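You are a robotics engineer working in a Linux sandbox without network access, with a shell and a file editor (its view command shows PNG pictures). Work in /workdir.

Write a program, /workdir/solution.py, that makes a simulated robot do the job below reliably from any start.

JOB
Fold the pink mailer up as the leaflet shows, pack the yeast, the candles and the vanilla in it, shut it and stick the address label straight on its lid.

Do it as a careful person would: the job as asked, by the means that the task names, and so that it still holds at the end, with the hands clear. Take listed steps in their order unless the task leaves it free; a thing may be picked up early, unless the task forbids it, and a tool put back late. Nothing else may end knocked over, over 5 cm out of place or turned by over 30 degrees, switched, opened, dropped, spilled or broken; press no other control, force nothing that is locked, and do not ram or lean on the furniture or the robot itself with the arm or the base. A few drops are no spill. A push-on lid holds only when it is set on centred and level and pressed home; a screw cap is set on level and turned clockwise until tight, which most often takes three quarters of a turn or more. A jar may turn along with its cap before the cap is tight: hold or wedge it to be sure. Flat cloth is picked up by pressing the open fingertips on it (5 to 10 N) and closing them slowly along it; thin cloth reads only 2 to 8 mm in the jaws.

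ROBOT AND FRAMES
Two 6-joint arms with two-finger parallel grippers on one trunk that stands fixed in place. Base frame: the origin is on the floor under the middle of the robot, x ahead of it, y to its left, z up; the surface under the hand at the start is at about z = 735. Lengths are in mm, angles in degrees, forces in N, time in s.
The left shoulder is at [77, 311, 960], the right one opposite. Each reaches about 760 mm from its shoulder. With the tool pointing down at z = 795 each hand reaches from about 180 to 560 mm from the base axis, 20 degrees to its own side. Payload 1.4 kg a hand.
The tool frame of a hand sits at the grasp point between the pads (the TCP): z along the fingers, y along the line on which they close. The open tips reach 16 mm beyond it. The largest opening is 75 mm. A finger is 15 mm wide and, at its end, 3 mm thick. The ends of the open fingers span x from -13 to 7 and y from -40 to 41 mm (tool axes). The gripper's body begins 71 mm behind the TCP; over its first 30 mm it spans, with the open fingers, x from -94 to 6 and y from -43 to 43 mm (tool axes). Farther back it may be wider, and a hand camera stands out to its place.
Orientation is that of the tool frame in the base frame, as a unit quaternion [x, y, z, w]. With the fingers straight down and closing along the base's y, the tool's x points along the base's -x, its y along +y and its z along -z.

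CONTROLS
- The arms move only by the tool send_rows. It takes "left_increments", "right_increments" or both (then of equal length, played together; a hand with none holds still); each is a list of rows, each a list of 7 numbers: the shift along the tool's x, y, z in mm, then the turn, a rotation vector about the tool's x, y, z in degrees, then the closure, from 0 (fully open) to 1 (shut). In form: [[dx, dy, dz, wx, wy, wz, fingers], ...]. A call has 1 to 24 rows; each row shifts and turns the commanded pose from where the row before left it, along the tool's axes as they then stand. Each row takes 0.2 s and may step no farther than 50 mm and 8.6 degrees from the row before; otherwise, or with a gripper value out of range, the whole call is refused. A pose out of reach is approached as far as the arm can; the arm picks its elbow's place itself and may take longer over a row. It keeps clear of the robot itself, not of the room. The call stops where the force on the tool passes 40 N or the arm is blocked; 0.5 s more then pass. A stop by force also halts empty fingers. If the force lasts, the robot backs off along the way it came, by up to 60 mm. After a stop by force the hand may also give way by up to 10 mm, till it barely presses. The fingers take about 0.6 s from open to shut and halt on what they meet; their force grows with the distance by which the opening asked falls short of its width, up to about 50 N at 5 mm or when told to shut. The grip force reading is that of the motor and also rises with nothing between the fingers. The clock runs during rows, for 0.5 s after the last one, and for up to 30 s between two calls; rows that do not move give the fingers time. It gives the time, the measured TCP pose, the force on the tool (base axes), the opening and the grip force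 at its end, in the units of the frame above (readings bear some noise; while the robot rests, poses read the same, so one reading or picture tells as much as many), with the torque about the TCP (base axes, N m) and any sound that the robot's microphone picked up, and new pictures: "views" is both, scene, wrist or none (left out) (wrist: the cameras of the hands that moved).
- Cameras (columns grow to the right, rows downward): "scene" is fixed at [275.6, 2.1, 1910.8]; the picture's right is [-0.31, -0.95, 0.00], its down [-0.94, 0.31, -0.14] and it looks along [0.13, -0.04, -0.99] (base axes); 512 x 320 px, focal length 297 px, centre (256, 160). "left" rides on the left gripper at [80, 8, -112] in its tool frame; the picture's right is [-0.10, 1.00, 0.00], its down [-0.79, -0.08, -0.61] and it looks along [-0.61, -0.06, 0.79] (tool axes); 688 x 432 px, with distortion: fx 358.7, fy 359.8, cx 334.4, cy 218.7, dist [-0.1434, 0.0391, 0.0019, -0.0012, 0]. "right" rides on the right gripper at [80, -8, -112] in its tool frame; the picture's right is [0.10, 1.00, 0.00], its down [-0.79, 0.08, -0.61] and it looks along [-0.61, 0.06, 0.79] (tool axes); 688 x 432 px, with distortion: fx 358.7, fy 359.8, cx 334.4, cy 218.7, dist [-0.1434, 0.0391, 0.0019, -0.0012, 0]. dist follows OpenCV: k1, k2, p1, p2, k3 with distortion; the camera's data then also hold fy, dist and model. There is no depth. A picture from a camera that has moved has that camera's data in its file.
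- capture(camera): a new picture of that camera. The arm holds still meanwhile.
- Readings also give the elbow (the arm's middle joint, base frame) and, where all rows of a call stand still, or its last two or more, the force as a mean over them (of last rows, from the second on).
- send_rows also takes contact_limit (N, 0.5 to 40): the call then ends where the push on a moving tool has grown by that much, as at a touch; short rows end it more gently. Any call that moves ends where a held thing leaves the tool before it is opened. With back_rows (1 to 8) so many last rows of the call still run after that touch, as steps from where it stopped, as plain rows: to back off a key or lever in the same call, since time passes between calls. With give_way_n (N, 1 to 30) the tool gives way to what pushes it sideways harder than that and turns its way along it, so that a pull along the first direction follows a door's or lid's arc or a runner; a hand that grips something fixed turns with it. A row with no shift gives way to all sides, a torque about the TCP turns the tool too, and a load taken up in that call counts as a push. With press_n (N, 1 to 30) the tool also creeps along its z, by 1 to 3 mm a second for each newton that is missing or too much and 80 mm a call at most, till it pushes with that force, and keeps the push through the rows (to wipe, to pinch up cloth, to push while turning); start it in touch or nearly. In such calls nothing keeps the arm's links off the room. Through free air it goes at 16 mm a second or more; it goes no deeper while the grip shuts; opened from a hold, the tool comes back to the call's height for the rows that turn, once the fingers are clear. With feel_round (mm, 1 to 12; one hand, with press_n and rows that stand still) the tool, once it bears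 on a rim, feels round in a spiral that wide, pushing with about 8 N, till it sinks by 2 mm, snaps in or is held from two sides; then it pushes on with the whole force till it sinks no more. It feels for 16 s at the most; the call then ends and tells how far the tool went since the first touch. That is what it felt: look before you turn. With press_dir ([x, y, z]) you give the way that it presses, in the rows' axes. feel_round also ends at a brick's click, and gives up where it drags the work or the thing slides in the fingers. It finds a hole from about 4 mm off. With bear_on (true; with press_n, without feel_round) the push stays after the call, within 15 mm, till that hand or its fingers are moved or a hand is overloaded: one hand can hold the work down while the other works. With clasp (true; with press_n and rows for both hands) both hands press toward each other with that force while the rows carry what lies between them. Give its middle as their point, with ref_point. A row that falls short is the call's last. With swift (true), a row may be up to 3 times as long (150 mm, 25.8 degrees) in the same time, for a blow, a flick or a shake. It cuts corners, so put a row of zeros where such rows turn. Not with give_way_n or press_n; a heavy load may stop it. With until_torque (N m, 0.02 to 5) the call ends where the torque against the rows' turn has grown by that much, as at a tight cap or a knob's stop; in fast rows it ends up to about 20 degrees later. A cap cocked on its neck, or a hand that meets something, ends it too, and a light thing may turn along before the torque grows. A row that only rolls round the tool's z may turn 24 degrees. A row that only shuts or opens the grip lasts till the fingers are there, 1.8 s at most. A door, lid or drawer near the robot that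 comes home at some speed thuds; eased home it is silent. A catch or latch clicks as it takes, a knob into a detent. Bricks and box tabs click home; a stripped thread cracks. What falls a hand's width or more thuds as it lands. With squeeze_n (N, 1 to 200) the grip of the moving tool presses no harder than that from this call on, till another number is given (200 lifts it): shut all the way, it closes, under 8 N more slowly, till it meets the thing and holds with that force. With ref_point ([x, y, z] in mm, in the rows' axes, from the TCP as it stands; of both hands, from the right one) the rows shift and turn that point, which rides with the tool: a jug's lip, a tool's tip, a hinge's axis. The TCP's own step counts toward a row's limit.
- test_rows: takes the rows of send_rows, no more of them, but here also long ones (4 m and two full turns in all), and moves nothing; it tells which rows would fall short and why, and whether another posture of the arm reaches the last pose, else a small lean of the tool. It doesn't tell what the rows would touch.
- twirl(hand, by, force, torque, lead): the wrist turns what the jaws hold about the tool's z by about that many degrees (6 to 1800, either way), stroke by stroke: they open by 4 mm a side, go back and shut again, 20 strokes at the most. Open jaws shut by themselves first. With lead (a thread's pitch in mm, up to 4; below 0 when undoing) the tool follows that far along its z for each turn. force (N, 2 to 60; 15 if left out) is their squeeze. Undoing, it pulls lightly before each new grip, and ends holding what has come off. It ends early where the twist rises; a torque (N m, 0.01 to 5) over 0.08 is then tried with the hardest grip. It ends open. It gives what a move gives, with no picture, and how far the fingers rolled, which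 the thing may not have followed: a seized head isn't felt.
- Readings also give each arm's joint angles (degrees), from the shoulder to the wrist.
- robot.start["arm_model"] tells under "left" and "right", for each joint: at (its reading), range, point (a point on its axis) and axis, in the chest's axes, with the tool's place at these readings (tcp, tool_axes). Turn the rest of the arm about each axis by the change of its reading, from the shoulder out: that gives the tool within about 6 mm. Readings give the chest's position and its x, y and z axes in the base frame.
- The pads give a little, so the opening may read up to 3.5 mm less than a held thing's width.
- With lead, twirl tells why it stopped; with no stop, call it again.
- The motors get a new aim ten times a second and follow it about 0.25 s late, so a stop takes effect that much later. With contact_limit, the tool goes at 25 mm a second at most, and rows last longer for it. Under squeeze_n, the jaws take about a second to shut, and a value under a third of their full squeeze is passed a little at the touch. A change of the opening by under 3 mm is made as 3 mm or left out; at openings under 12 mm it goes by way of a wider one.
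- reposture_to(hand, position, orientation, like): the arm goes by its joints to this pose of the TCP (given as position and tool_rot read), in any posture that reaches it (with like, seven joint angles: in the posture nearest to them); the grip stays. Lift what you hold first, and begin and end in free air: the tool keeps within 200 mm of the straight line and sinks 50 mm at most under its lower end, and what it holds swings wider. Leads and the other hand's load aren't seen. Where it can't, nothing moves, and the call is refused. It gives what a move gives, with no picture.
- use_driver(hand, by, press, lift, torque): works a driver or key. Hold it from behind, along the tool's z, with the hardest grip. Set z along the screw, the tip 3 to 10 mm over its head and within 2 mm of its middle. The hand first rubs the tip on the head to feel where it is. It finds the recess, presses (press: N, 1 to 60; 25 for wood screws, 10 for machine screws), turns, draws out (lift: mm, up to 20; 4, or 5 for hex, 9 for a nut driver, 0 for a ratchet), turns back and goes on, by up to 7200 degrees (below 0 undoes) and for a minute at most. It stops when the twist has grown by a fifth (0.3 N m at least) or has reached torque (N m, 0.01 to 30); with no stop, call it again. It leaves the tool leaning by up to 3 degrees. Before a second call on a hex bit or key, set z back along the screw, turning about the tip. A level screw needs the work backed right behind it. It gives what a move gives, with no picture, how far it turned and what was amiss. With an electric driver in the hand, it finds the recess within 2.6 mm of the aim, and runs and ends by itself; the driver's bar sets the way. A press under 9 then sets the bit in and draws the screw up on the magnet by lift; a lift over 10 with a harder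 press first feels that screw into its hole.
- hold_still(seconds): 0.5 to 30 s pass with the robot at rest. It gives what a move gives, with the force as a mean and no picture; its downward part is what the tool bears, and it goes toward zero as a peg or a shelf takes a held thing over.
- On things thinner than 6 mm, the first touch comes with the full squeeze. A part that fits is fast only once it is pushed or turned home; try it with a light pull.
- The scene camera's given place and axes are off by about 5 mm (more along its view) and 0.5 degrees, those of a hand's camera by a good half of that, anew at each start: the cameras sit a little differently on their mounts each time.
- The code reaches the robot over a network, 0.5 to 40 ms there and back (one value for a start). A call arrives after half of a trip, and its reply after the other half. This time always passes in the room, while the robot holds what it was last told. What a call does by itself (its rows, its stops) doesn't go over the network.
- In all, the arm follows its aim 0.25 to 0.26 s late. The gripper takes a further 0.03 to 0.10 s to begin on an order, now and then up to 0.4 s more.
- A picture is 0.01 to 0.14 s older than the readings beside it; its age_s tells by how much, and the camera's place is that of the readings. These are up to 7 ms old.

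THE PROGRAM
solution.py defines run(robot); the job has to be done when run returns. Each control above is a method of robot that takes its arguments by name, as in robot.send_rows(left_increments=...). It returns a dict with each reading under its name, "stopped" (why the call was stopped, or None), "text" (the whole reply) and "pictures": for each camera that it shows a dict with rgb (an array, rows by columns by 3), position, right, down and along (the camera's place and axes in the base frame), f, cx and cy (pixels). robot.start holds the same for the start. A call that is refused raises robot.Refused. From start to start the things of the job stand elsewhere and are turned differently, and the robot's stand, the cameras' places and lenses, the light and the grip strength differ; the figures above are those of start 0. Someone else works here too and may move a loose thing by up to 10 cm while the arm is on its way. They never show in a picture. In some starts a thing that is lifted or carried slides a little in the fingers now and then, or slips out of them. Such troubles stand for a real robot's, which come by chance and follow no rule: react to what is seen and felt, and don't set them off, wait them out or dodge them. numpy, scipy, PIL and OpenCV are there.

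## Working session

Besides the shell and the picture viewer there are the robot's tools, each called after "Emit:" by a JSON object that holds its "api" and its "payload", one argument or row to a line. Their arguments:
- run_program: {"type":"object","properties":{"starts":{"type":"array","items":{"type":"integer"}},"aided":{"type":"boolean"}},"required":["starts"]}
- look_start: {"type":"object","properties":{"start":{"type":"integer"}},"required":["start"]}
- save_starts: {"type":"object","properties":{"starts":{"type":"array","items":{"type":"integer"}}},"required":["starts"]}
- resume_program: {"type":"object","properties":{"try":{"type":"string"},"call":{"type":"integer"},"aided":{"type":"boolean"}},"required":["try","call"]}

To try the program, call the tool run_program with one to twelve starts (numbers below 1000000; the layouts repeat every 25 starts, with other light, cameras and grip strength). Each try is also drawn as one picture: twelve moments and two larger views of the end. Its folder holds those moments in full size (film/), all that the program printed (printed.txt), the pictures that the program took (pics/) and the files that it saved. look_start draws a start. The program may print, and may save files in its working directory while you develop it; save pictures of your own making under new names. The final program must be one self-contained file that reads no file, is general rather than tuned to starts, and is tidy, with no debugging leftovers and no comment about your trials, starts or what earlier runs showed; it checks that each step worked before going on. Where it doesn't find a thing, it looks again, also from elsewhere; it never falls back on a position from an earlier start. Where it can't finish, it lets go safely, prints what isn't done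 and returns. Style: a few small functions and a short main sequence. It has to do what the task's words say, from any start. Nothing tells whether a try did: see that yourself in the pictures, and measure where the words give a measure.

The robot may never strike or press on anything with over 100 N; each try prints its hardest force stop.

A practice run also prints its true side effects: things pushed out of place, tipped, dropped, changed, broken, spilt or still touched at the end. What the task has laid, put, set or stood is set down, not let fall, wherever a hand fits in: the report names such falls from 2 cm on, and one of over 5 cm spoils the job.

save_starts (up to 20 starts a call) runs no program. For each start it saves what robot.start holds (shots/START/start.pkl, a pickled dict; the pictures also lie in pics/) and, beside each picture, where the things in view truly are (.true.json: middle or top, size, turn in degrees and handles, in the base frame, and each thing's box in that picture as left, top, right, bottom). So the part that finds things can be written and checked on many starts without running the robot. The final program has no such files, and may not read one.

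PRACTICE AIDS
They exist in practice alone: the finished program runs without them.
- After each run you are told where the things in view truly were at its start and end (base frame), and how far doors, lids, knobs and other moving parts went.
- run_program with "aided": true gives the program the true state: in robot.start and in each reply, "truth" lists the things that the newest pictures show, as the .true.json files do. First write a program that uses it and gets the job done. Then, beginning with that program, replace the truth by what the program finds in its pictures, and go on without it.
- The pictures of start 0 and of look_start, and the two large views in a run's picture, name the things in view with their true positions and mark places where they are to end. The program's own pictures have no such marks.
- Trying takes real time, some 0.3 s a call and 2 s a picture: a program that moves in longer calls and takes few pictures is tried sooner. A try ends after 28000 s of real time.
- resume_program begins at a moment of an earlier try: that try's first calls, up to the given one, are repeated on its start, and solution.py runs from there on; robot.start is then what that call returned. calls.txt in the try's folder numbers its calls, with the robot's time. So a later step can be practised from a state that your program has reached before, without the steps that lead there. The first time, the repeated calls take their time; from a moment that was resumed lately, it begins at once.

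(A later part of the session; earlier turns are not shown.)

Emit:
{"api": "run_program", "payload": {
  "starts": [30,31,33,34,36,40,41,43,44,46,47,48],
  "aided": true
}}

```text
start 30: the program ran to its end; ended at 1362 s after 906 calls; force stops 0; side effects: mo box lid is still touched; mo box flap is still touched; picture: runs/090_start30/film.png
truly, at the start (base frame, mm): pink mailer middle [363.0, -24.0, 736.0], turned -100.0 degrees; yeast middle [548.0, 262.0, 745.0], turned 13.0 degrees; pink mailer inside top [367.0, -25.0, 738.0], turned -100.0 degrees; candles middle [566.0, 140.0, 744.0], turned 83.0 degrees; vanilla middle [385.0, 369.0, 744.0], turned 170.0 degrees; address label middle [566.0, -453.0, 810.0], turned -100.0 degrees; pink mailer right outer wall middle [341.0, -155.0, 736.0], turned to 0.0 degrees (shut 90.0, open 0.0); pink mailer left inner wall middle [399.0, 181.0, 736.0], turned to 0.0 degrees (shut 90.0, open 0.0); pink mailer right front ear middle [249.0, -129.0, 736.0], turned to -0.0 degrees (shut 90.0, open 0.0); pink mailer left wall top middle [393.0, 144.0, 736.0], turned to 0.0 degrees (shut 90.0, open 0.0); pink mailer right wall top middle [334.0, -193.0, 736.0], turned to 0.0 degrees (shut 90.0, open 0.0); pink mailer left outer wall middle [386.0, 107.0, 736.0], turned to 0.0 degrees (shut 90.0, open 0.0); pink mailer left front ear middle [291.0, 113.0, 736.0], turned to -0.0 degrees (shut 90.0, open 0.0); pink mailer front wall middle [269.0, -8.0, 736.0], turned to 0.0 degrees (shut 90.0, open 0.0); pink mailer right inner wall middle [328.0, -229.0, 736.0], turned to 0.0 degrees (shut 90.0, open 0.0); pink mailer right back ear middle [436.0, -161.0, 736.0], turned to 0.0 degrees (shut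 90.0, open 0.0)
truly, at the end (base frame, mm): pink mailer middle [257.0, -29.0, 738.0], turned -100.0 degrees; yeast middle [278.0, 24.0, 751.0], turned 80.0 degrees; candles middle [261.0, -97.0, 749.0], turned 81.0 degrees; vanilla middle [265.0, -40.0, 749.0], turned 80.0 degrees; address label middle [566.0, -453.0, 810.0], turned -100.0 degrees; pink mailer lid middle [291.0, -37.0, 869.0], turned to 11.5 degrees (shut 90.0, open 0.0); pink mailer tuck flap middle [243.0, -29.0, 917.0], turned to 89.1 degrees (shut 90.0, open 0.0); pink mailer right lid wing middle [252.0, -125.0, 860.0], turned to 74.7 degrees (shut 90.0, open 0.0); pink mailer right wall top middle [235.0, -122.0, 805.0], turned to 93.8 degrees (shut 90.0, open 0.0); pink mailer back wall middle [314.0, -39.0, 778.0], turned to 91.1 degrees (shut 90.0, open 0.0); pink mailer right inner wall middle [238.0, -119.0, 771.0], turned to 85.6 degrees (shut 90.0, open 0.0); pink mailer right outer wall middle [237.0, -126.0, 771.0], turned to 89.6 degrees (shut 90.0, open 0.0); pink mailer left lid wing middle [282.0, 55.0, 863.0], turned to 85.5 degrees (shut 90.0, open 0.0); pink mailer front wall middle [194.0, -18.0, 766.0], turned to 90.1 degrees (shut 90.0, open 0.0); pink mailer right front ear middle [205.0, -116.0, 766.0], turned to 89.6 degrees (shut 90.0, open 0.0); pink mailer left wall top middle [267.0, 65.0, 808.0], turned to 89.9 degrees (shut 90.0, open 0.0)
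truly, parts that move: pink mailer right outer wall turns from 90 (shut) to 0 (open) degrees: 0 at the start, -1.6 to 90.5 on the way, 89.6 at the end; pink mailer left inner wall turns from 90 (shut) to 0 (open) degrees: 0 at the start, 0 to 136.1 on the way, 89.4 at the end; pink mailer right front ear turns from 90 (shut) to 0 (open) degrees: -0 at the start, -27.9 to 154.7 on the way, 89.6 at the end; pink mailer left wall top turns from 90 (shut) to 0 (open) degrees: 0 at the start, -0.1 to 92.4 on the way, 89.9 at the end; pink mailer right wall top turns from 90 (shut) to 0 (open) degrees: 0 at the start, 0 to 95.4 on the way, 93.8 at the end; pink mailer left outer wall turns from 90 (shut) to 0 (open) degrees: 0 at the start, -0.1 to 90.5 on the way, 89.6 at the end; pink mailer left front ear turns from 90 (shut) to 0 (open) degrees: -0 at the start, -27.9 to 153.4 on the way, 89.6 at the end; pink mailer front wall turns from 90 (shut) to 0 (open) degrees: 0 at the start, 0 to 146.9 on the way, 90.1 at the end
FAILED shut the lid the fold stays at 19 degrees

start 31: the program ran to its end; ended at 1498 s after 938 calls; force stops 0; side effects: none; picture: runs/090_start31/film.png
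truly, at the start (base frame, mm): pink mailer middle [383.0, -192.0, 736.0], turned -83.0 degrees; yeast middle [295.0, 108.0, 745.0], turned 147.0 degrees; pink mailer inside top [387.0, -192.0, 738.0], turned -83.0 degrees; candles middle [421.0, 176.0, 744.0], turned -90.0 degrees; vanilla middle [507.0, 62.0, 744.0], turned -38.0 degrees; address label middle [539.0, -505.0, 810.0], turned -95.0 degrees; pink mailer left inner wall middle [357.0, 14.0, 736.0], turned to 0.0 degrees (shut 90.0, open 0.0); pink mailer right outer wall middle [400.0, -324.0, 736.0], turned to 0.0 degrees (shut 90.0, open 0.0); pink mailer front wall middle [288.0, -204.0, 736.0], turned to 0.0 degrees (shut 90.0, open 0.0); pink mailer right front ear middle [305.0, -326.0, 736.0], turned to -0.0 degrees (shut 90.0, open 0.0); pink mailer left wall top middle [362.0, -23.0, 736.0], turned to 0.0 degrees (shut 90.0, open 0.0); pink mailer right wall top middle [405.0, -362.0, 736.0], turned to 0.0 degrees (shut 90.0, open 0.0); pink mailer back wall middle [478.0, -180.0, 736.0], turned to -0.0 degrees (shut 90.0, open 0.0); pink mailer right back ear middle [492.0, -302.0, 736.0], turned to 0.0 degrees (shut 90.0, open 0.0); pink mailer left outer wall middle [366.0, -60.0, 736.0], turned to 0.0 degrees (shut 90.0, open 0.0); pink mailer right inner wall middle [409.0, -399.0, 736.0], turned to 0.0 degrees (shut 90.0, open 0.0)
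truly, at the end (base frame, mm): pink mailer middle [466.0, -33.0, 736.0], turned -67.0 degrees; address label middle [475.0, -52.0, 805.0], turned -67.0 degrees; label feeder middle [579.0, -508.0, 772.0], turned -95.0 degrees
truly, parts that move: pink mailer left inner wall turns from 90 (shut) to 0 (open) degrees: 0 at the start, 0 to 137.6 on the way, 90 at the end; pink mailer right outer wall turns from 90 (shut) to 0 (open) degrees: 0 at the start, -1 to 90.5 on the way, 89.6 at the end; pink mailer front wall turns from 90 (shut) to 0 (open) degrees: 0 at the start, 0 to 147.1 on the way, 89.3 at the end; pink mailer right front ear turns from 90 (shut) to 0 (open) degrees: -0 at the start, -27.9 to 155.5 on the way, 89.5 at the end; pink mailer left wall top turns from 90 (shut) to 0 (open) degrees: 0 at the start, 0 to 92.2 on the way, 89.4 at the end; pink mailer right wall top turns from 90 (shut) to 0 (open) degrees: 0 at the start, 0 to 92.9 on the way, 91.5 at the end; pink mailer back wall turns from 90 (shut) to 0 (open) degrees: -0 at the start, -0 to 111.8 on the way, 91.1 at the end; pink mailer right back ear turns from 90 (shut) to 0 (open) degrees: 0 at the start, -1.4 to 155 on the way, 89.6 at the end

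start 33: the program ran to its end; ended at 1464 s after 947 calls; force stops 0; side effects: none; picture: runs/090_start33/film.png
truly, at the start (base frame, mm): pink mailer middle [411.0, -176.0, 736.0], turned -78.0 degrees; yeast middle [304.0, 128.0, 745.0], turned -82.0 degrees; pink mailer inside top [415.0, -175.0, 738.0], turned -78.0 degrees; candles middle [416.0, 163.0, 744.0], turned 112.0 degrees; vanilla middle [461.0, 253.0, 744.0], turned -14.0 degrees; address label middle [552.0, -428.0, 810.0], turned -102.0 degrees; pink mailer front wall middle [317.0, -196.0, 736.0], turned to 0.0 degrees (shut 90.0, open 0.0); pink mailer right front ear middle [344.0, -315.0, 736.0], turned to -0.0 degrees (shut 90.0, open 0.0); pink mailer left inner wall middle [367.0, 28.0, 736.0], turned to 0.0 degrees (shut 90.0, open 0.0); pink mailer right outer wall middle [438.0, -306.0, 736.0], turned to 0.0 degrees (shut 90.0, open 0.0); pink mailer left wall top middle [375.0, -8.0, 736.0], turned to 0.0 degrees (shut 90.0, open 0.0); pink mailer right wall top middle [446.0, -343.0, 736.0], turned to 0.0 degrees (shut 90.0, open 0.0); pink mailer left outer wall middle [383.0, -46.0, 736.0], turned to 0.0 degrees (shut 90.0, open 0.0); pink mailer right inner wall middle [454.0, -379.0, 736.0], turned to 0.0 degrees (shut 90.0, open 0.0); pink mailer left front ear middle [292.0, -76.0, 736.0], turned to -0.0 degrees (shut 90.0, open 0.0); pink mailer back wall middle [505.0, -155.0, 736.0], turned to -0.0 degrees (shut 90.0, open 0.0)
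truly, at the end (base frame, mm): pink mailer middle [465.0, -10.0, 736.0], turned -65.0 degrees; address label middle [480.0, -31.0, 805.0], turned -66.0 degrees
truly, parts that move: pink mailer front wall turns from 90 (shut) to 0 (open) degrees: 0 at the start, 0 to 148.2 on the way, 89.2 at the end; pink mailer right front ear turns from 90 (shut) to 0 (open) degrees: -0 at the start, -32.5 to 154.9 on the way, 89.5 at the end; pink mailer left inner wall turns from 90 (shut) to 0 (open) degrees: 0 at the start, 0 to 137.2 on the way, 100.2 at the end; pink mailer right outer wall turns from 90 (shut) to 0 (open) degrees: 0 at the start, -1.4 to 90.5 on the way, 89.6 at the end; pink mailer left wall top turns from 90 (shut) to 0 (open) degrees: 0 at the start, 0 to 82.2 on the way, 79.1 at the end; pink mailer right wall top turns from 90 (shut) to 0 (open) degrees: 0 at the start, -0.2 to 92.3 on the way, 90.9 at the end; pink mailer left outer wall turns from 90 (shut) to 0 (open) degrees: 0 at the start, 0 to 90.5 on the way, 89.7 at the end; pink mailer right inner wall turns from 90 (shut) to 0 (open) degrees: 0 at the start, 0 to 137.1 on the way, 88.5 at the end

start 34: the program ran to its end; ended at 1585 s after 1023 calls; force stops 0; side effects: none; picture: runs/090_start34/film.png
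truly, at the start (base frame, mm): pink mailer middle [382.0, -182.0, 736.0], turned -76.0 degrees; yeast middle [300.0, 159.0, 745.0], turned -30.0 degrees; pink mailer inside top [386.0, -181.0, 738.0], turned -76.0 degrees; candles middle [451.0, 85.0, 744.0], turned -122.0 degrees; vanilla middle [473.0, 313.0, 744.0], turned -58.0 degrees; address label middle [469.0, -546.0, 810.0], turned -69.0 degrees; pink mailer left inner wall middle [331.0, 20.0, 736.0], turned to 0.0 degrees (shut 90.0, open 0.0); pink mailer left wall top middle [340.0, -17.0, 736.0], turned to 0.0 degrees (shut 90.0, open 0.0); pink mailer front wall middle [290.0, -206.0, 736.0], turned to 0.0 degrees (shut 90.0, open 0.0); pink mailer right front ear middle [321.0, -324.0, 736.0], turned to -0.0 degrees (shut 90.0, open 0.0); pink mailer left outer wall middle [350.0, -53.0, 736.0], turned to 0.0 degrees (shut 90.0, open 0.0); pink mailer right outer wall middle [415.0, -311.0, 736.0], turned to 0.0 degrees (shut 90.0, open 0.0); pink mailer left back ear middle [444.0, -40.0, 736.0], turned to 0.0 degrees (shut 90.0, open 0.0); pink mailer right wall top middle [424.0, -348.0, 736.0], turned to 0.0 degrees (shut 90.0, open 0.0); pink mailer left front ear middle [261.0, -87.0, 736.0], turned to -0.0 degrees (shut 90.0, open 0.0); pink mailer back wall middle [476.0, -159.0, 736.0], turned to -0.0 degrees (shut 90.0, open 0.0)
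truly, at the end (base frame, mm): pink mailer middle [463.0, -24.0, 736.0], turned -66.0 degrees; address label middle [469.0, -45.0, 805.0], turned -68.0 degrees; label feeder middle [507.0, -532.0, 772.0], turned -69.0 degrees
truly, parts that move: pink mailer left inner wall turns from 90 (shut) to 0 (open) degrees: 0 at the start, 0 to 137.2 on the way, 90.3 at the end; pink mailer left wall top turns from 90 (shut) to 0 (open) degrees: 0 at the start, 0 to 92.2 on the way, 89.2 at the end; pink mailer front wall turns from 90 (shut) to 0 (open) degrees: 0 at the start, 0 to 144.3 on the way, 89.3 at the end; pink mailer right front ear turns from 90 (shut) to 0 (open) degrees: -0 at the start, -21.6 to 154.9 on the way, 89.5 at the end; pink mailer left outer wall turns from 90 (shut) to 0 (open) degrees: 0 at the start, 0 to 90.4 on the way, 89.6 at the end; pink mailer right outer wall turns from 90 (shut) to 0 (open) degrees: 0 at the start, -1.6 to 90.5 on the way, 89.6 at the end; pink mailer left back ear turns from 90 (shut) to 0 (open) degrees: 0 at the start, -1.9 to 155.4 on the way, 89.6 at the end; pink mailer right wall top turns from 90 (shut) to 0 (open) degrees: 0 at the start, -0.3 to 92.5 on the way, 91 at the end

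start 36: the program ran to its end; ended at 1483 s after 953 calls; force stops 0; side effects: none; picture: runs/090_start36/film.png
truly, at the start (base frame, mm): pink mailer middle [397.0, -89.0, 736.0], turned -116.0 degrees; yeast middle [420.0, 229.0, 745.0], turned 170.0 degrees; pink mailer inside top [401.0, -91.0, 738.0], turned -116.0 degrees; candles middle [587.0, 216.0, 744.0], turned 68.0 degrees; vanilla middle [386.0, 410.0, 744.0], turned -99.0 degrees; address label middle [536.0, -382.0, 810.0], turned -97.0 degrees; pink mailer front wall middle [311.0, -47.0, 736.0], turned to 0.0 degrees (shut 90.0, open 0.0); pink mailer right front ear middle [258.0, -157.0, 736.0], turned to -0.0 degrees (shut 90.0, open 0.0); pink mailer right outer wall middle [338.0, -208.0, 736.0], turned to 0.0 degrees (shut 90.0, open 0.0); pink mailer left front ear middle [366.0, 63.0, 736.0], turned to -0.0 degrees (shut 90.0, open 0.0); pink mailer right wall top middle [322.0, -242.0, 736.0], turned to 0.0 degrees (shut 90.0, open 0.0); pink mailer left inner wall middle [489.0, 98.0, 736.0], turned to 0.0 degrees (shut 90.0, open 0.0); pink mailer left wall top middle [472.0, 64.0, 736.0], turned to 0.0 degrees (shut 90.0, open 0.0); pink mailer right inner wall middle [305.0, -276.0, 736.0], turned to 0.0 degrees (shut 90.0, open 0.0); pink mailer left outer wall middle [456.0, 30.0, 736.0], turned to 0.0 degrees (shut 90.0, open 0.0); pink mailer back wall middle [483.0, -131.0, 736.0], turned to -0.0 degrees (shut 90.0, open 0.0)
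truly, at the end (base frame, mm): address label middle [461.0, 10.0, 805.0], turned -67.0 degrees
truly, parts that move: pink mailer front wall turns from 90 (shut) to 0 (open) degrees: 0 at the start, 0 to 146.2 on the way, 89.3 at the end; pink mailer right front ear turns from 90 (shut) to 0 (open) degrees: -0 at the start, -27 to 154.8 on the way, 89.5 at the end; pink mailer right outer wall turns from 90 (shut) to 0 (open) degrees: 0 at the start, -0.1 to 90.5 on the way, 89.6 at the end; pink mailer left front ear turns from 90 (shut) to 0 (open) degrees: -0 at the start, -27 to 154.3 on the way, 89.5 at the end; pink mailer right wall top turns from 90 (shut) to 0 (open) degrees: 0 at the start, -0.6 to 92.3 on the way, 90.9 at the end; pink mailer left inner wall turns from 90 (shut) to 0 (open) degrees: 0 at the start, 0 to 135.7 on the way, 90.6 at the end; pink mailer left wall top turns from 90 (shut) to 0 (open) degrees: 0 at the start, 0 to 91.9 on the way, 88.8 at the end; pink mailer right inner wall turns from 90 (shut) to 0 (open) degrees: 0 at the start, 0 to 137.7 on the way, 88.5 at the end

start 40: the program ran to its end; ended at 1519 s after 955 calls; force stops 1, the hardest at 42 N; side effects: none; picture: runs/090_start40/film.png
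truly, at the start (base frame, mm): pink mailer middle [435.0, -192.0, 736.0], turned -109.0 degrees; yeast middle [372.0, 35.0, 745.0], turned 122.0 degrees; pink mailer inside top [439.0, -193.0, 738.0], turned -109.0 degrees; candles middle [534.0, 110.0, 744.0], turned -85.0 degrees; vanilla middle [481.0, 240.0, 744.0], turned 100.0 degrees; address label middle [518.0, -521.0, 810.0], turned -88.0 degrees; pink mailer front wall middle [345.0, -160.0, 736.0], turned to 0.0 degrees (shut 90.0, open 0.0); pink mailer right front ear middle [305.0, -276.0, 736.0], turned to -0.0 degrees (shut 90.0, open 0.0); pink mailer right outer wall middle [391.0, -318.0, 736.0], turned to 0.0 degrees (shut 90.0, open 0.0); pink mailer right wall top middle [378.0, -353.0, 736.0], turned to 0.0 degrees (shut 90.0, open 0.0); pink mailer left front ear middle [387.0, -45.0, 736.0], turned to -0.0 degrees (shut 90.0, open 0.0); pink mailer right inner wall middle [366.0, -388.0, 736.0], turned to 0.0 degrees (shut 90.0, open 0.0); pink mailer back wall middle [526.0, -224.0, 736.0], turned to -0.0 degrees (shut 90.0, open 0.0); pink mailer left outer wall middle [479.0, -67.0, 736.0], turned to 0.0 degrees (shut 90.0, open 0.0); pink mailer right back ear middle [484.0, -339.0, 736.0], turned to 0.0 degrees (shut 90.0, open 0.0); pink mailer left wall top middle [492.0, -31.0, 736.0], turned to 0.0 degrees (shut 90.0, open 0.0)
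truly, at the end (base frame, mm): pink mailer middle [445.0, -24.0, 736.0], turned -64.0 degrees; address label middle [458.0, -40.0, 805.0], turned -65.0 degrees; label feeder middle [559.0, -519.0, 772.0], turned -88.0 degrees
truly, parts that move: pink mailer front wall turns from 90 (shut) to 0 (open) degrees: 0 at the start, 0 to 147.7 on the way, 89.3 at the end; pink mailer right front ear turns from 90 (shut) to 0 (open) degrees: -0 at the start, -30.4 to 155.4 on the way, 89.5 at the end; pink mailer right outer wall turns from 90 (shut) to 0 (open) degrees: 0 at the start, -0.9 to 90.5 on the way, 89.6 at the end; pink mailer right wall top turns from 90 (shut) to 0 (open) degrees: 0 at the start, 0 to 92.9 on the way, 90.4 at the end; pink mailer left front ear turns from 90 (shut) to 0 (open) degrees: -0 at the start, -30.4 to 155 on the way, 89.5 at the end; pink mailer right inner wall turns from 90 (shut) to 0 (open) degrees: 0 at the start, 0 to 137.3 on the way, 89 at the end; pink mailer back wall turns from 90 (shut) to 0 (open) degrees: -0 at the start, -0 to 111.2 on the way, 91.1 at the end; pink mailer left outer wall turns from 90 (shut) to 0 (open) degrees: 0 at the start, 0 to 90.5 on the way, 89.6 at the end

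start 41: the program ran to its end; ended at 1262 s after 807 calls; force stops 0; side effects: none; picture: runs/090_start41/film.png
truly, at the start (base frame, mm): pink mailer middle [423.0, -97.0, 736.0], turned -66.0 degrees; yeast middle [325.0, 271.0, 745.0], turned 148.0 degrees; pink mailer inside top [426.0, -95.0, 738.0], turned -66.0 degrees; candles middle [470.0, 403.0, 744.0], turned -42.0 degrees; vanilla middle [480.0, 281.0, 744.0], turned -64.0 degrees; address label middle [447.0, -411.0, 810.0], turned -126.0 degrees; pink mailer front wall middle [335.0, -136.0, 736.0], turned to 0.0 degrees (shut 90.0, open 0.0); pink mailer left front ear middle [286.0, -23.0, 736.0], turned to -0.0 degrees (shut 90.0, open 0.0); pink mailer left inner wall middle [337.0, 93.0, 736.0], turned to 0.0 degrees (shut 90.0, open 0.0); pink mailer right front ear middle [386.0, -247.0, 736.0], turned to -0.0 degrees (shut 90.0, open 0.0); pink mailer left wall top middle [353.0, 59.0, 736.0], turned to 0.0 degrees (shut 90.0, open 0.0); pink mailer left outer wall middle [368.0, 25.0, 736.0], turned to 0.0 degrees (shut 90.0, open 0.0); pink mailer right outer wall middle [477.0, -218.0, 736.0], turned to 0.0 degrees (shut 90.0, open 0.0); pink mailer left back ear middle [459.0, 54.0, 736.0], turned to 0.0 degrees (shut 90.0, open 0.0); pink mailer back wall middle [510.0, -57.0, 736.0], turned to -0.0 degrees (shut 90.0, open 0.0); pink mailer right wall top middle [492.0, -252.0, 736.0], turned to 0.0 degrees (shut 90.0, open 0.0)
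truly, at the end (base frame, mm): pink mailer middle [334.0, 99.0, 847.0], turned 159.0 degrees; address label middle [447.0, -411.0, 810.0], turned -126.0 degrees; pink mailer tuck flap middle [352.0, 313.0, 861.0], turned to 58.2 degrees (shut 90.0, open 0.0); pink mailer lid middle [313.0, 243.0, 863.0], turned to -9.4 degrees (shut 90.0, open 0.0); pink mailer left lid wing middle [357.0, 231.0, 948.0], turned to 77.6 degrees (shut 90.0, open 0.0); pink mailer right lid wing middle [276.0, 255.0, 760.0], turned to -31.8 degrees (shut 90.0, open 0.0); label feeder middle [480.0, -435.0, 772.0], turned -126.0 degrees; pink mailer back wall middle [290.0, 152.0, 861.0], turned to 90.7 degrees (shut 90.0, open 0.0); pink mailer left wall top middle [378.0, 157.0, 940.0], turned to 90.6 degrees (shut 90.0, open 0.0); pink mailer left inner wall middle [366.0, 125.0, 936.0], turned to 88.9 degrees (shut 90.0, open 0.0); pink mailer left outer wall middle [367.0, 124.0, 943.0], turned to 89.6 degrees (shut 90.0, open 0.0); pink mailer right outer wall middle [325.0, 140.0, 751.0], turned to 89.6 degrees (shut 90.0, open 0.0)
truly, parts that move: pink mailer front wall turns from 90 (shut) to 0 (open) degrees: 0 at the start, 0 to 145.1 on the way, 90.1 at the end; pink mailer left front ear turns from 90 (shut) to 0 (open) degrees: -0 at the start, -23.9 to 154.7 on the way, 89.5 at the end; pink mailer left inner wall turns from 90 (shut) to 0 (open) degrees: 0 at the start, 0 to 138.1 on the way, 88.9 at the end; pink mailer right front ear turns from 90 (shut) to 0 (open) degrees: -0 at the start, -23.9 to 155.1 on the way, 89.5 at the end; pink mailer left wall top turns from 90 (shut) to 0 (open) degrees: 0 at the start, 0 to 92.8 on the way, 90.6 at the end; pink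 mailer left outer wall turns from 90 (shut) to 0 (open) degrees: 0 at the start, -1.8 to 90.5 on the way, 89.6 at the end; pink mailer right outer wall turns from 90 (shut) to 0 (open) degrees: 0 at the start, 0 to 90.5 on the way, 89.6 at the end; pink mailer left back ear turns from 90 (shut) to 0 (open) degrees: 0 at the start, -1.4 to 155.2 on the way, 89.6 at the end
FAILED fold the left wing the mailer is not to be seen as it should be

start 43: the program ran to its end; ended at 593 s after 393 calls; force stops 0; side effects: none; picture: runs/090_start43/film.png
truly, at the start (base frame, mm): pink mailer middle [317.0, -53.0, 736.0], turned -97.0 degrees; yeast middle [418.0, 411.0, 745.0], turned -24.0 degrees; pink mailer inside top [321.0, -54.0, 738.0], turned -97.0 degrees; candles middle [462.0, 224.0, 744.0], turned 106.0 degrees; vanilla middle [319.0, 394.0, 744.0], turned -59.0 degrees; address label middle [466.0, -380.0, 810.0], turned -80.0 degrees; pink mailer front wall middle [222.0, -42.0, 736.0], turned to 0.0 degrees (shut 90.0, open 0.0); pink mailer right front ear middle [209.0, -164.0, 736.0], turned to -0.0 degrees (shut 90.0, open 0.0); pink mailer back wall middle [412.0, -64.0, 736.0], turned to -0.0 degrees (shut 90.0, open 0.0); pink mailer right outer wall middle [301.0, -185.0, 736.0], turned to 0.0 degrees (shut 90.0, open 0.0); pink mailer left front ear middle [237.0, 80.0, 736.0], turned to -0.0 degrees (shut 90.0, open 0.0); pink mailer left outer wall middle [332.0, 79.0, 736.0], turned to 0.0 degrees (shut 90.0, open 0.0); pink mailer left inner wall middle [341.0, 154.0, 736.0], turned to 0.0 degrees (shut 90.0, open 0.0); pink mailer right wall top middle [297.0, -223.0, 736.0], turned to 0.0 degrees (shut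 90.0, open 0.0); pink mailer left wall top middle [337.0, 117.0, 736.0], turned to 0.0 degrees (shut 90.0, open 0.0); pink mailer right back ear middle [397.0, -186.0, 736.0], turned to 0.0 degrees (shut 90.0, open 0.0)
truly, at the end (base frame, mm): pink mailer middle [353.0, 21.0, 737.0], turned -92.0 degrees; yeast middle [428.0, 345.0, 745.0], turned -89.0 degrees; pink mailer inside top [357.0, 20.0, 739.0], turned -92.0 degrees; candles middle [624.0, 344.0, 744.0], turned 91.0 degrees; vanilla middle [522.0, 345.0, 744.0], turned -90.0 degrees; address label middle [466.0, -380.0, 810.0], turned -80.0 degrees; pink mailer left inner wall middle [361.0, 226.0, 750.0], turned to 21.8 degrees (shut 90.0, open 0.0); pink mailer right inner wall middle [345.0, -185.0, 749.0], turned to 21.1 degrees (shut 90.0, open 0.0); pink mailer left wall top middle [360.0, 191.0, 737.0], turned to 0.2 degrees (shut 90.0, open 0.0); pink mailer right wall top middle [346.0, -150.0, 737.0], turned to -0.4 degrees (shut 90.0, open 0.0); pink mailer left front ear middle [263.0, 147.0, 738.0], turned to 0.0 degrees (shut 90.0, open 0.0); pink mailer right front ear middle [253.0, -98.0, 738.0], turned to 0.0 degrees (shut 90.0, open 0.0); pink mailer left outer wall middle [358.0, 153.0, 737.0], turned to 0.0 degrees (shut 90.0, open 0.0); pink mailer right outer wall middle [348.0, -112.0, 737.0], turned to 0.0 degrees (shut 90.0, open 0.0); pink mailer right back ear middle [443.0, -106.0, 737.0], turned to 0.1 degrees (shut 90.0, open 0.0); pink mailer left back ear middle [452.0, 139.0, 737.0], turned to 0.0 degrees (shut 90.0, open 0.0)
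truly, parts that move: pink mailer front wall turns from 90 (shut) to 0 (open) degrees: 0 at the start, 0 to 0.1 on the way, 0.1 at the end; pink mailer right front ear turns from 90 (shut) to 0 (open) degrees: -0 at the start, -0 to -0 on the way, 0 at the end; pink mailer back wall turns from 90 (shut) to 0 (open) degrees: -0 at the start, -0 to 3.8 on the way, 0.5 at the end; pink mailer right outer wall turns from 90 (shut) to 0 (open) degrees: 0 at the start, 0 to 0 on the way, 0 at the end; pink mailer left front ear turns from 90 (shut) to 0 (open) degrees: -0 at the start, -0 to 0.1 on the way, 0 at the end; pink mailer left outer wall turns from 90 (shut) to 0 (open) degrees: 0 at the start, 0 to 0.1 on the way, 0 at the end; pink mailer left inner wall turns from 90 (shut) to 0 (open) degrees: 0 at the start, 0 to 45.1 on the way, 21.8 at the end; pink mailer right wall top turns from 90 (shut) to 0 (open) degrees: 0 at the start, -0.4 to 0.2 on the way, -0.4 at the end
FAILED lift the lid the fold stays at 0 degrees

start 44: the program ran to its end; ended at 1457 s after 940 calls; force stops 0; side effects: none; picture: runs/090_start44/film.png
truly, at the start (base frame, mm): pink mailer middle [394.0, -218.0, 736.0], turned -94.0 degrees; yeast middle [445.0, 95.0, 745.0], turned 78.0 degrees; pink mailer inside top [398.0, -218.0, 738.0], turned -94.0 degrees; candles middle [570.0, 93.0, 744.0], turned 107.0 degrees; vanilla middle [394.0, 261.0, 744.0], turned -10.0 degrees; address label middle [608.0, -491.0, 810.0], turned -68.0 degrees; pink mailer front wall middle [298.0, -212.0, 736.0], turned to 0.0 degrees (shut 90.0, open 0.0); pink mailer left front ear middle [307.0, -90.0, 736.0], turned to -0.0 degrees (shut 90.0, open 0.0);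 pink mailer left outer wall middle [402.0, -85.0, 736.0], turned to 0.0 degrees (shut 90.0, open 0.0); pink mailer right front ear middle [292.0, -334.0, 736.0], turned to -0.0 degrees (shut 90.0, open 0.0); pink mailer back wall middle [490.0, -224.0, 736.0], turned to -0.0 degrees (shut 90.0, open 0.0); pink mailer right outer wall middle [385.0, -351.0, 736.0], turned to 0.0 degrees (shut 90.0, open 0.0); pink mailer left wall top middle [405.0, -48.0, 736.0], turned to 0.0 degrees (shut 90.0, open 0.0); pink mailer left back ear middle [496.0, -102.0, 736.0], turned to 0.0 degrees (shut 90.0, open 0.0); pink mailer right wall top middle [383.0, -389.0, 736.0], turned to 0.0 degrees (shut 90.0, open 0.0); pink mailer right back ear middle [481.0, -346.0, 736.0], turned to 0.0 degrees (shut 90.0, open 0.0)
truly, at the end (base frame, mm): pink mailer middle [463.0, -29.0, 736.0], turned -65.0 degrees; address label middle [477.0, -50.0, 805.0], turned -66.0 degrees
truly, parts that move: pink mailer front wall turns from 90 (shut) to 0 (open) degrees: 0 at the start, 0 to 146.9 on the way, 89.3 at the end; pink mailer left front ear turns from 90 (shut) to 0 (open) degrees: -0 at the start, -27.9 to 154.1 on the way, 89.5 at the end; pink mailer left outer wall turns from 90 (shut) to 0 (open) degrees: 0 at the start, -0.1 to 90.5 on the way, 89.6 at the end; pink mailer right front ear turns from 90 (shut) to 0 (open) degrees: -0 at the start, -27.9 to 155.2 on the way, 89.5 at the end; pink mailer back wall turns from 90 (shut) to 0 (open) degrees: -0 at the start, -0 to 110.8 on the way, 91.1 at the end; pink mailer right outer wall turns from 90 (shut) to 0 (open) degrees: 0 at the start, -1.2 to 90.5 on the way, 89.6 at the end; pink mailer left wall top turns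 from 90 (shut) to 0 (open) degrees: 0 at the start, 0 to 91.6 on the way, 89.3 at the end; pink mailer left back ear turns from 90 (shut) to 0 (open) degrees: 0 at the start, -1.7 to 154.6 on the way, 89.6 at the end

start 46: the program ran to its end; ended at 1391 s after 892 calls; force stops 0; side effects: none; picture: runs/090_start46/film.png
truly, at the start (base frame, mm): pink mailer middle [421.0, -56.0, 736.0], turned -98.0 degrees; yeast middle [366.0, 287.0, 745.0], turned -111.0 degrees; pink mailer inside top [425.0, -57.0, 738.0], turned -98.0 degrees; candles middle [562.0, 166.0, 744.0], turned -168.0 degrees; vanilla middle [502.0, 378.0, 744.0], turned 163.0 degrees; address label middle [392.0, -428.0, 810.0], turned -68.0 degrees; pink mailer right front ear middle [310.0, -165.0, 736.0], turned to -0.0 degrees (shut 90.0, open 0.0); pink mailer front wall middle [326.0, -43.0, 736.0], turned to 0.0 degrees (shut 90.0, open 0.0); pink mailer right outer wall middle [403.0, -188.0, 736.0], turned to 0.0 degrees (shut 90.0, open 0.0); pink mailer right wall top middle [398.0, -225.0, 736.0], turned to 0.0 degrees (shut 90.0, open 0.0); pink mailer left front ear middle [344.0, 78.0, 736.0], turned to -0.0 degrees (shut 90.0, open 0.0); pink mailer right inner wall middle [393.0, -262.0, 736.0], turned to 0.0 degrees (shut 90.0, open 0.0); pink mailer left outer wall middle [439.0, 76.0, 736.0], turned to 0.0 degrees (shut 90.0, open 0.0); pink mailer right back ear middle [498.0, -190.0, 736.0], turned to 0.0 degrees (shut 90.0, open 0.0); pink mailer back wall middle [516.0, -69.0, 736.0], turned to -0.0 degrees (shut 90.0, open 0.0); pink mailer left wall top middle [444.0, 113.0, 736.0], turned to 0.0 degrees (shut 90.0, open 0.0)
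truly, at the end (base frame, mm): address label middle [392.0, -428.0, 810.0], turned -68.0 degrees; pink mailer tuck flap middle [291.0, 323.0, 870.0], turned to 27.9 degrees (shut 90.0, open 0.0); pink mailer lid middle [330.0, 244.0, 869.0], turned to -11.4 degrees (shut 90.0, open 0.0); pink mailer right lid wing middle [228.0, 194.0, 869.0], turned to -0.1 degrees (shut 90.0, open 0.0); label feeder middle [429.0, -413.0, 772.0], turned -68.0 degrees; pink mailer back wall middle [371.0, 160.0, 859.0], turned to 91.0 degrees (shut 90.0, open 0.0); pink mailer left wall top middle [441.0, 234.0, 798.0], turned to 82.4 degrees (shut 90.0, open 0.0); pink mailer right outer wall middle [283.0, 116.0, 798.0], turned to 89.6 degrees (shut 90.0, open 0.0); pink mailer left outer wall middle [459.0, 204.0, 798.0], turned to 89.7 degrees (shut 90.0, open 0.0)
truly, parts that move: pink mailer right front ear turns from 90 (shut) to 0 (open) degrees: -0 at the start, -14 to 155.5 on the way, 89.5 at the end; pink mailer front wall turns from 90 (shut) to 0 (open) degrees: 0 at the start, 0 to 141.7 on the way, 90.3 at the end; pink mailer right outer wall turns from 90 (shut) to 0 (open) degrees: 0 at the start, -0.1 to 90.5 on the way, 89.6 at the end; pink mailer right wall top turns from 90 (shut) to 0 (open) degrees: 0 at the start, -0.2 to 93.3 on the way, 91.4 at the end; pink mailer left front ear turns from 90 (shut) to 0 (open) degrees: -0 at the start, -14 to 154.6 on the way, 89.5 at the end; pink mailer right inner wall turns from 90 (shut) to 0 (open) degrees: 0 at the start, -0.1 to 136.6 on the way, 89.1 at the end; pink mailer left outer wall turns from 90 (shut) to 0 (open) degrees: 0 at the start, -0.8 to 90.5 on the way, 89.7 at the end; pink mailer right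 back ear turns from 90 (shut) to 0 (open) degrees: 0 at the start, -2 to 154.1 on the way, 89.6 at the end
FAILED fold the left wing the mailer is not to be seen as it should be

start 47: the program ran to its end; ended at 1545 s after 1000 calls; force stops 0; side effects: none; picture: runs/090_start47/film.png
truly, at the start (base frame, mm): pink mailer middle [303.0, -134.0, 736.0], turned -104.0 degrees; yeast middle [331.0, 208.0, 745.0], turned 154.0 degrees; pink mailer inside top [307.0, -135.0, 738.0], turned -104.0 degrees; candles middle [554.0, 47.0, 744.0], turned -40.0 degrees; vanilla middle [438.0, 194.0, 744.0], turned 15.0 degrees; address label middle [448.0, -524.0, 810.0], turned -112.0 degrees; pink mailer right back ear middle [364.0, -276.0, 736.0], turned to 0.0 degrees (shut 90.0, open 0.0); pink mailer left front ear middle [242.0, 8.0, 736.0], turned to -0.0 degrees (shut 90.0, open 0.0); pink mailer left wall top middle [345.0, 31.0, 736.0], turned to 0.0 degrees (shut 90.0, open 0.0); pink mailer right outer wall middle [270.0, -263.0, 736.0], turned to 0.0 degrees (shut 90.0, open 0.0); pink mailer left outer wall middle [336.0, -5.0, 736.0], turned to 0.0 degrees (shut 90.0, open 0.0); pink mailer left inner wall middle [355.0, 68.0, 736.0], turned to 0.0 degrees (shut 90.0, open 0.0); pink mailer right wall top middle [260.0, -300.0, 736.0], turned to 0.0 degrees (shut 90.0, open 0.0); pink mailer back wall middle [396.0, -158.0, 736.0], turned to -0.0 degrees (shut 90.0, open 0.0); pink mailer right inner wall middle [251.0, -336.0, 736.0], turned to 0.0 degrees (shut 90.0, open 0.0); pink mailer right lid wing middle [459.0, -291.0, 736.0], turned to 0.0 degrees (shut 90.0, open 0.0)
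truly, at the end (base frame, mm): pink mailer middle [467.0, -30.0, 736.0], turned -67.0 degrees; address label middle [479.0, -50.0, 805.0], turned -68.0 degrees; label feeder middle [486.0, -539.0, 772.0], turned -112.0 degrees
truly, parts that move: pink mailer right back ear turns from 90 (shut) to 0 (open) degrees: 0 at the start, -1.4 to 152.3 on the way, 89.6 at the end; pink mailer left front ear turns from 90 (shut) to 0 (open) degrees: -0 at the start, -7.8 to 155.1 on the way, 89.5 at the end; pink mailer left wall top turns from 90 (shut) to 0 (open) degrees: 0 at the start, 0 to 90.2 on the way, 88.3 at the end; pink mailer right outer wall turns from 90 (shut) to 0 (open) degrees: 0 at the start, -1.7 to 90.5 on the way, 89.6 at the end; pink mailer left outer wall turns from 90 (shut) to 0 (open) degrees: 0 at the start, -0.1 to 90.5 on the way, 89.6 at the end; pink mailer left inner wall turns from 90 (shut) to 0 (open) degrees: 0 at the start, 0 to 133.1 on the way, 91.1 at the end; pink mailer right wall top turns from 90 (shut) to 0 (open) degrees: 0 at the start, -0.8 to 91.3 on the way, 89.9 at the end; pink mailer back wall turns from 90 (shut) to 0 (open) degrees: -0 at the start, -0 to 111.1 on the way, 91.1 at the end

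start 48: the program ran to its end; ended at 1430 s after 927 calls; force stops 1, the hardest at 42 N; side effects: mo label is still touched; picture: runs/090_start48/film.png
truly, at the start (base frame, mm): pink mailer middle [410.0, -183.0, 736.0], turned -104.0 degrees; yeast middle [331.0, 130.0, 745.0], turned 25.0 degrees; pink mailer inside top [414.0, -184.0, 738.0], turned -104.0 degrees; candles middle [594.0, 62.0, 744.0], turned -138.0 degrees; vanilla middle [476.0, 150.0, 744.0], turned -73.0 degrees; address label middle [566.0, -504.0, 810.0], turned -70.0 degrees; pink mailer right front ear middle [288.0, -279.0, 736.0], turned to -0.0 degrees (shut 90.0, open 0.0); pink mailer right outer wall middle [378.0, -312.0, 736.0], turned to 0.0 degrees (shut 90.0, open 0.0); pink mailer right wall top middle [369.0, -349.0, 736.0], turned to 0.0 degrees (shut 90.0, open 0.0); pink mailer right inner wall middle [360.0, -385.0, 736.0], turned to 0.0 degrees (shut 90.0, open 0.0); pink mailer front wall middle [317.0, -160.0, 736.0], turned to 0.0 degrees (shut 90.0, open 0.0); pink mailer right back ear middle [472.0, -325.0, 736.0], turned to 0.0 degrees (shut 90.0, open 0.0); pink mailer back wall middle [503.0, -207.0, 736.0], turned to -0.0 degrees (shut 90.0, open 0.0); pink mailer left front ear middle [348.0, -41.0, 736.0], turned to -0.0 degrees (shut 90.0, open 0.0); pink mailer right lid wing middle [568.0, -339.0, 736.0], turned to 0.0 degrees (shut 90.0, open 0.0); pink mailer left outer wall middle [442.0, -54.0, 736.0], turned to 0.0 degrees (shut 90.0, open 0.0)
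truly, at the end (base frame, mm): address label middle [475.0, -47.0, 818.0], turned -67.0 degrees; pink mailer lid middle [461.0, -28.0, 803.0], turned to 91.1 degrees (shut 90.0, open 0.0); pink mailer tuck flap middle [407.0, -51.0, 770.0], turned to 88.5 degrees (shut 90.0, open 0.0); pink mailer front wall middle [404.0, -52.0, 771.0], turned to 89.3 degrees (shut 90.0, open 0.0); pink mailer back wall middle [517.0, -5.0, 771.0], turned to 91.0 degrees (shut 90.0, open 0.0); pink mailer right wall top middle [498.0, -116.0, 805.0], turned to 91.1 degrees (shut 90.0, open 0.0); pink mailer right lid wing middle [495.0, -109.0, 777.0], turned to 89.2 degrees (shut 90.0, open 0.0); pink mailer right inner wall middle [496.0, -113.0, 771.0], turned to 88.3 degrees (shut 90.0, open 0.0); pink mailer right outer wall middle [499.0, -119.0, 771.0], turned to 89.6 degrees (shut 90.0, open 0.0); pink mailer left wall top middle [425.0, 60.0, 806.0], turned to 89.9 degrees (shut 90.0, open 0.0); pink mailer left lid wing middle [428.0, 53.0, 777.0], turned to 89.2 degrees (shut 90.0, open 0.0); pink mailer left inner wall middle [426.0, 56.0, 772.0], turned to 89.5 degrees (shut 90.0, open 0.0); pink mailer left outer wall middle [423.0, 63.0, 771.0], turned to 89.6 degrees (shut 90.0, open 0.0); mailer leaflet middle [828.0, -216.0, 868.0], turned -88.0 degrees
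truly, parts that move: pink mailer right front ear turns from 90 (shut) to 0 (open) degrees: -0 at the start, -19.6 to 155.1 on the way, 89.5 at the end; pink mailer right outer wall turns from 90 (shut) to 0 (open) degrees: 0 at the start, -0.9 to 90.5 on the way, 89.6 at the end; pink mailer right wall top turns from 90 (shut) to 0 (open) degrees: 0 at the start, 0 to 93 on the way, 91.1 at the end; pink mailer right inner wall turns from 90 (shut) to 0 (open) degrees: 0 at the start, 0 to 138.2 on the way, 88.3 at the end; pink mailer front wall turns from 90 (shut) to 0 (open) degrees: 0 at the start, 0 to 143.6 on the way, 89.3 at the end; pink mailer right back ear turns from 90 (shut) to 0 (open) degrees: 0 at the start, -1.4 to 153.6 on the way, 89.6 at the end; pink mailer back wall turns from 90 (shut) to 0 (open) degrees: -0 at the start, -0 to 111.5 on the way, 91 at the end; pink mailer left front ear turns from 90 (shut) to 0 (open) degrees: -0 at the start, -19.6 to 154.3 on the way, 89.5 at the end
FAILED stick on the label the left hand came down on something
```

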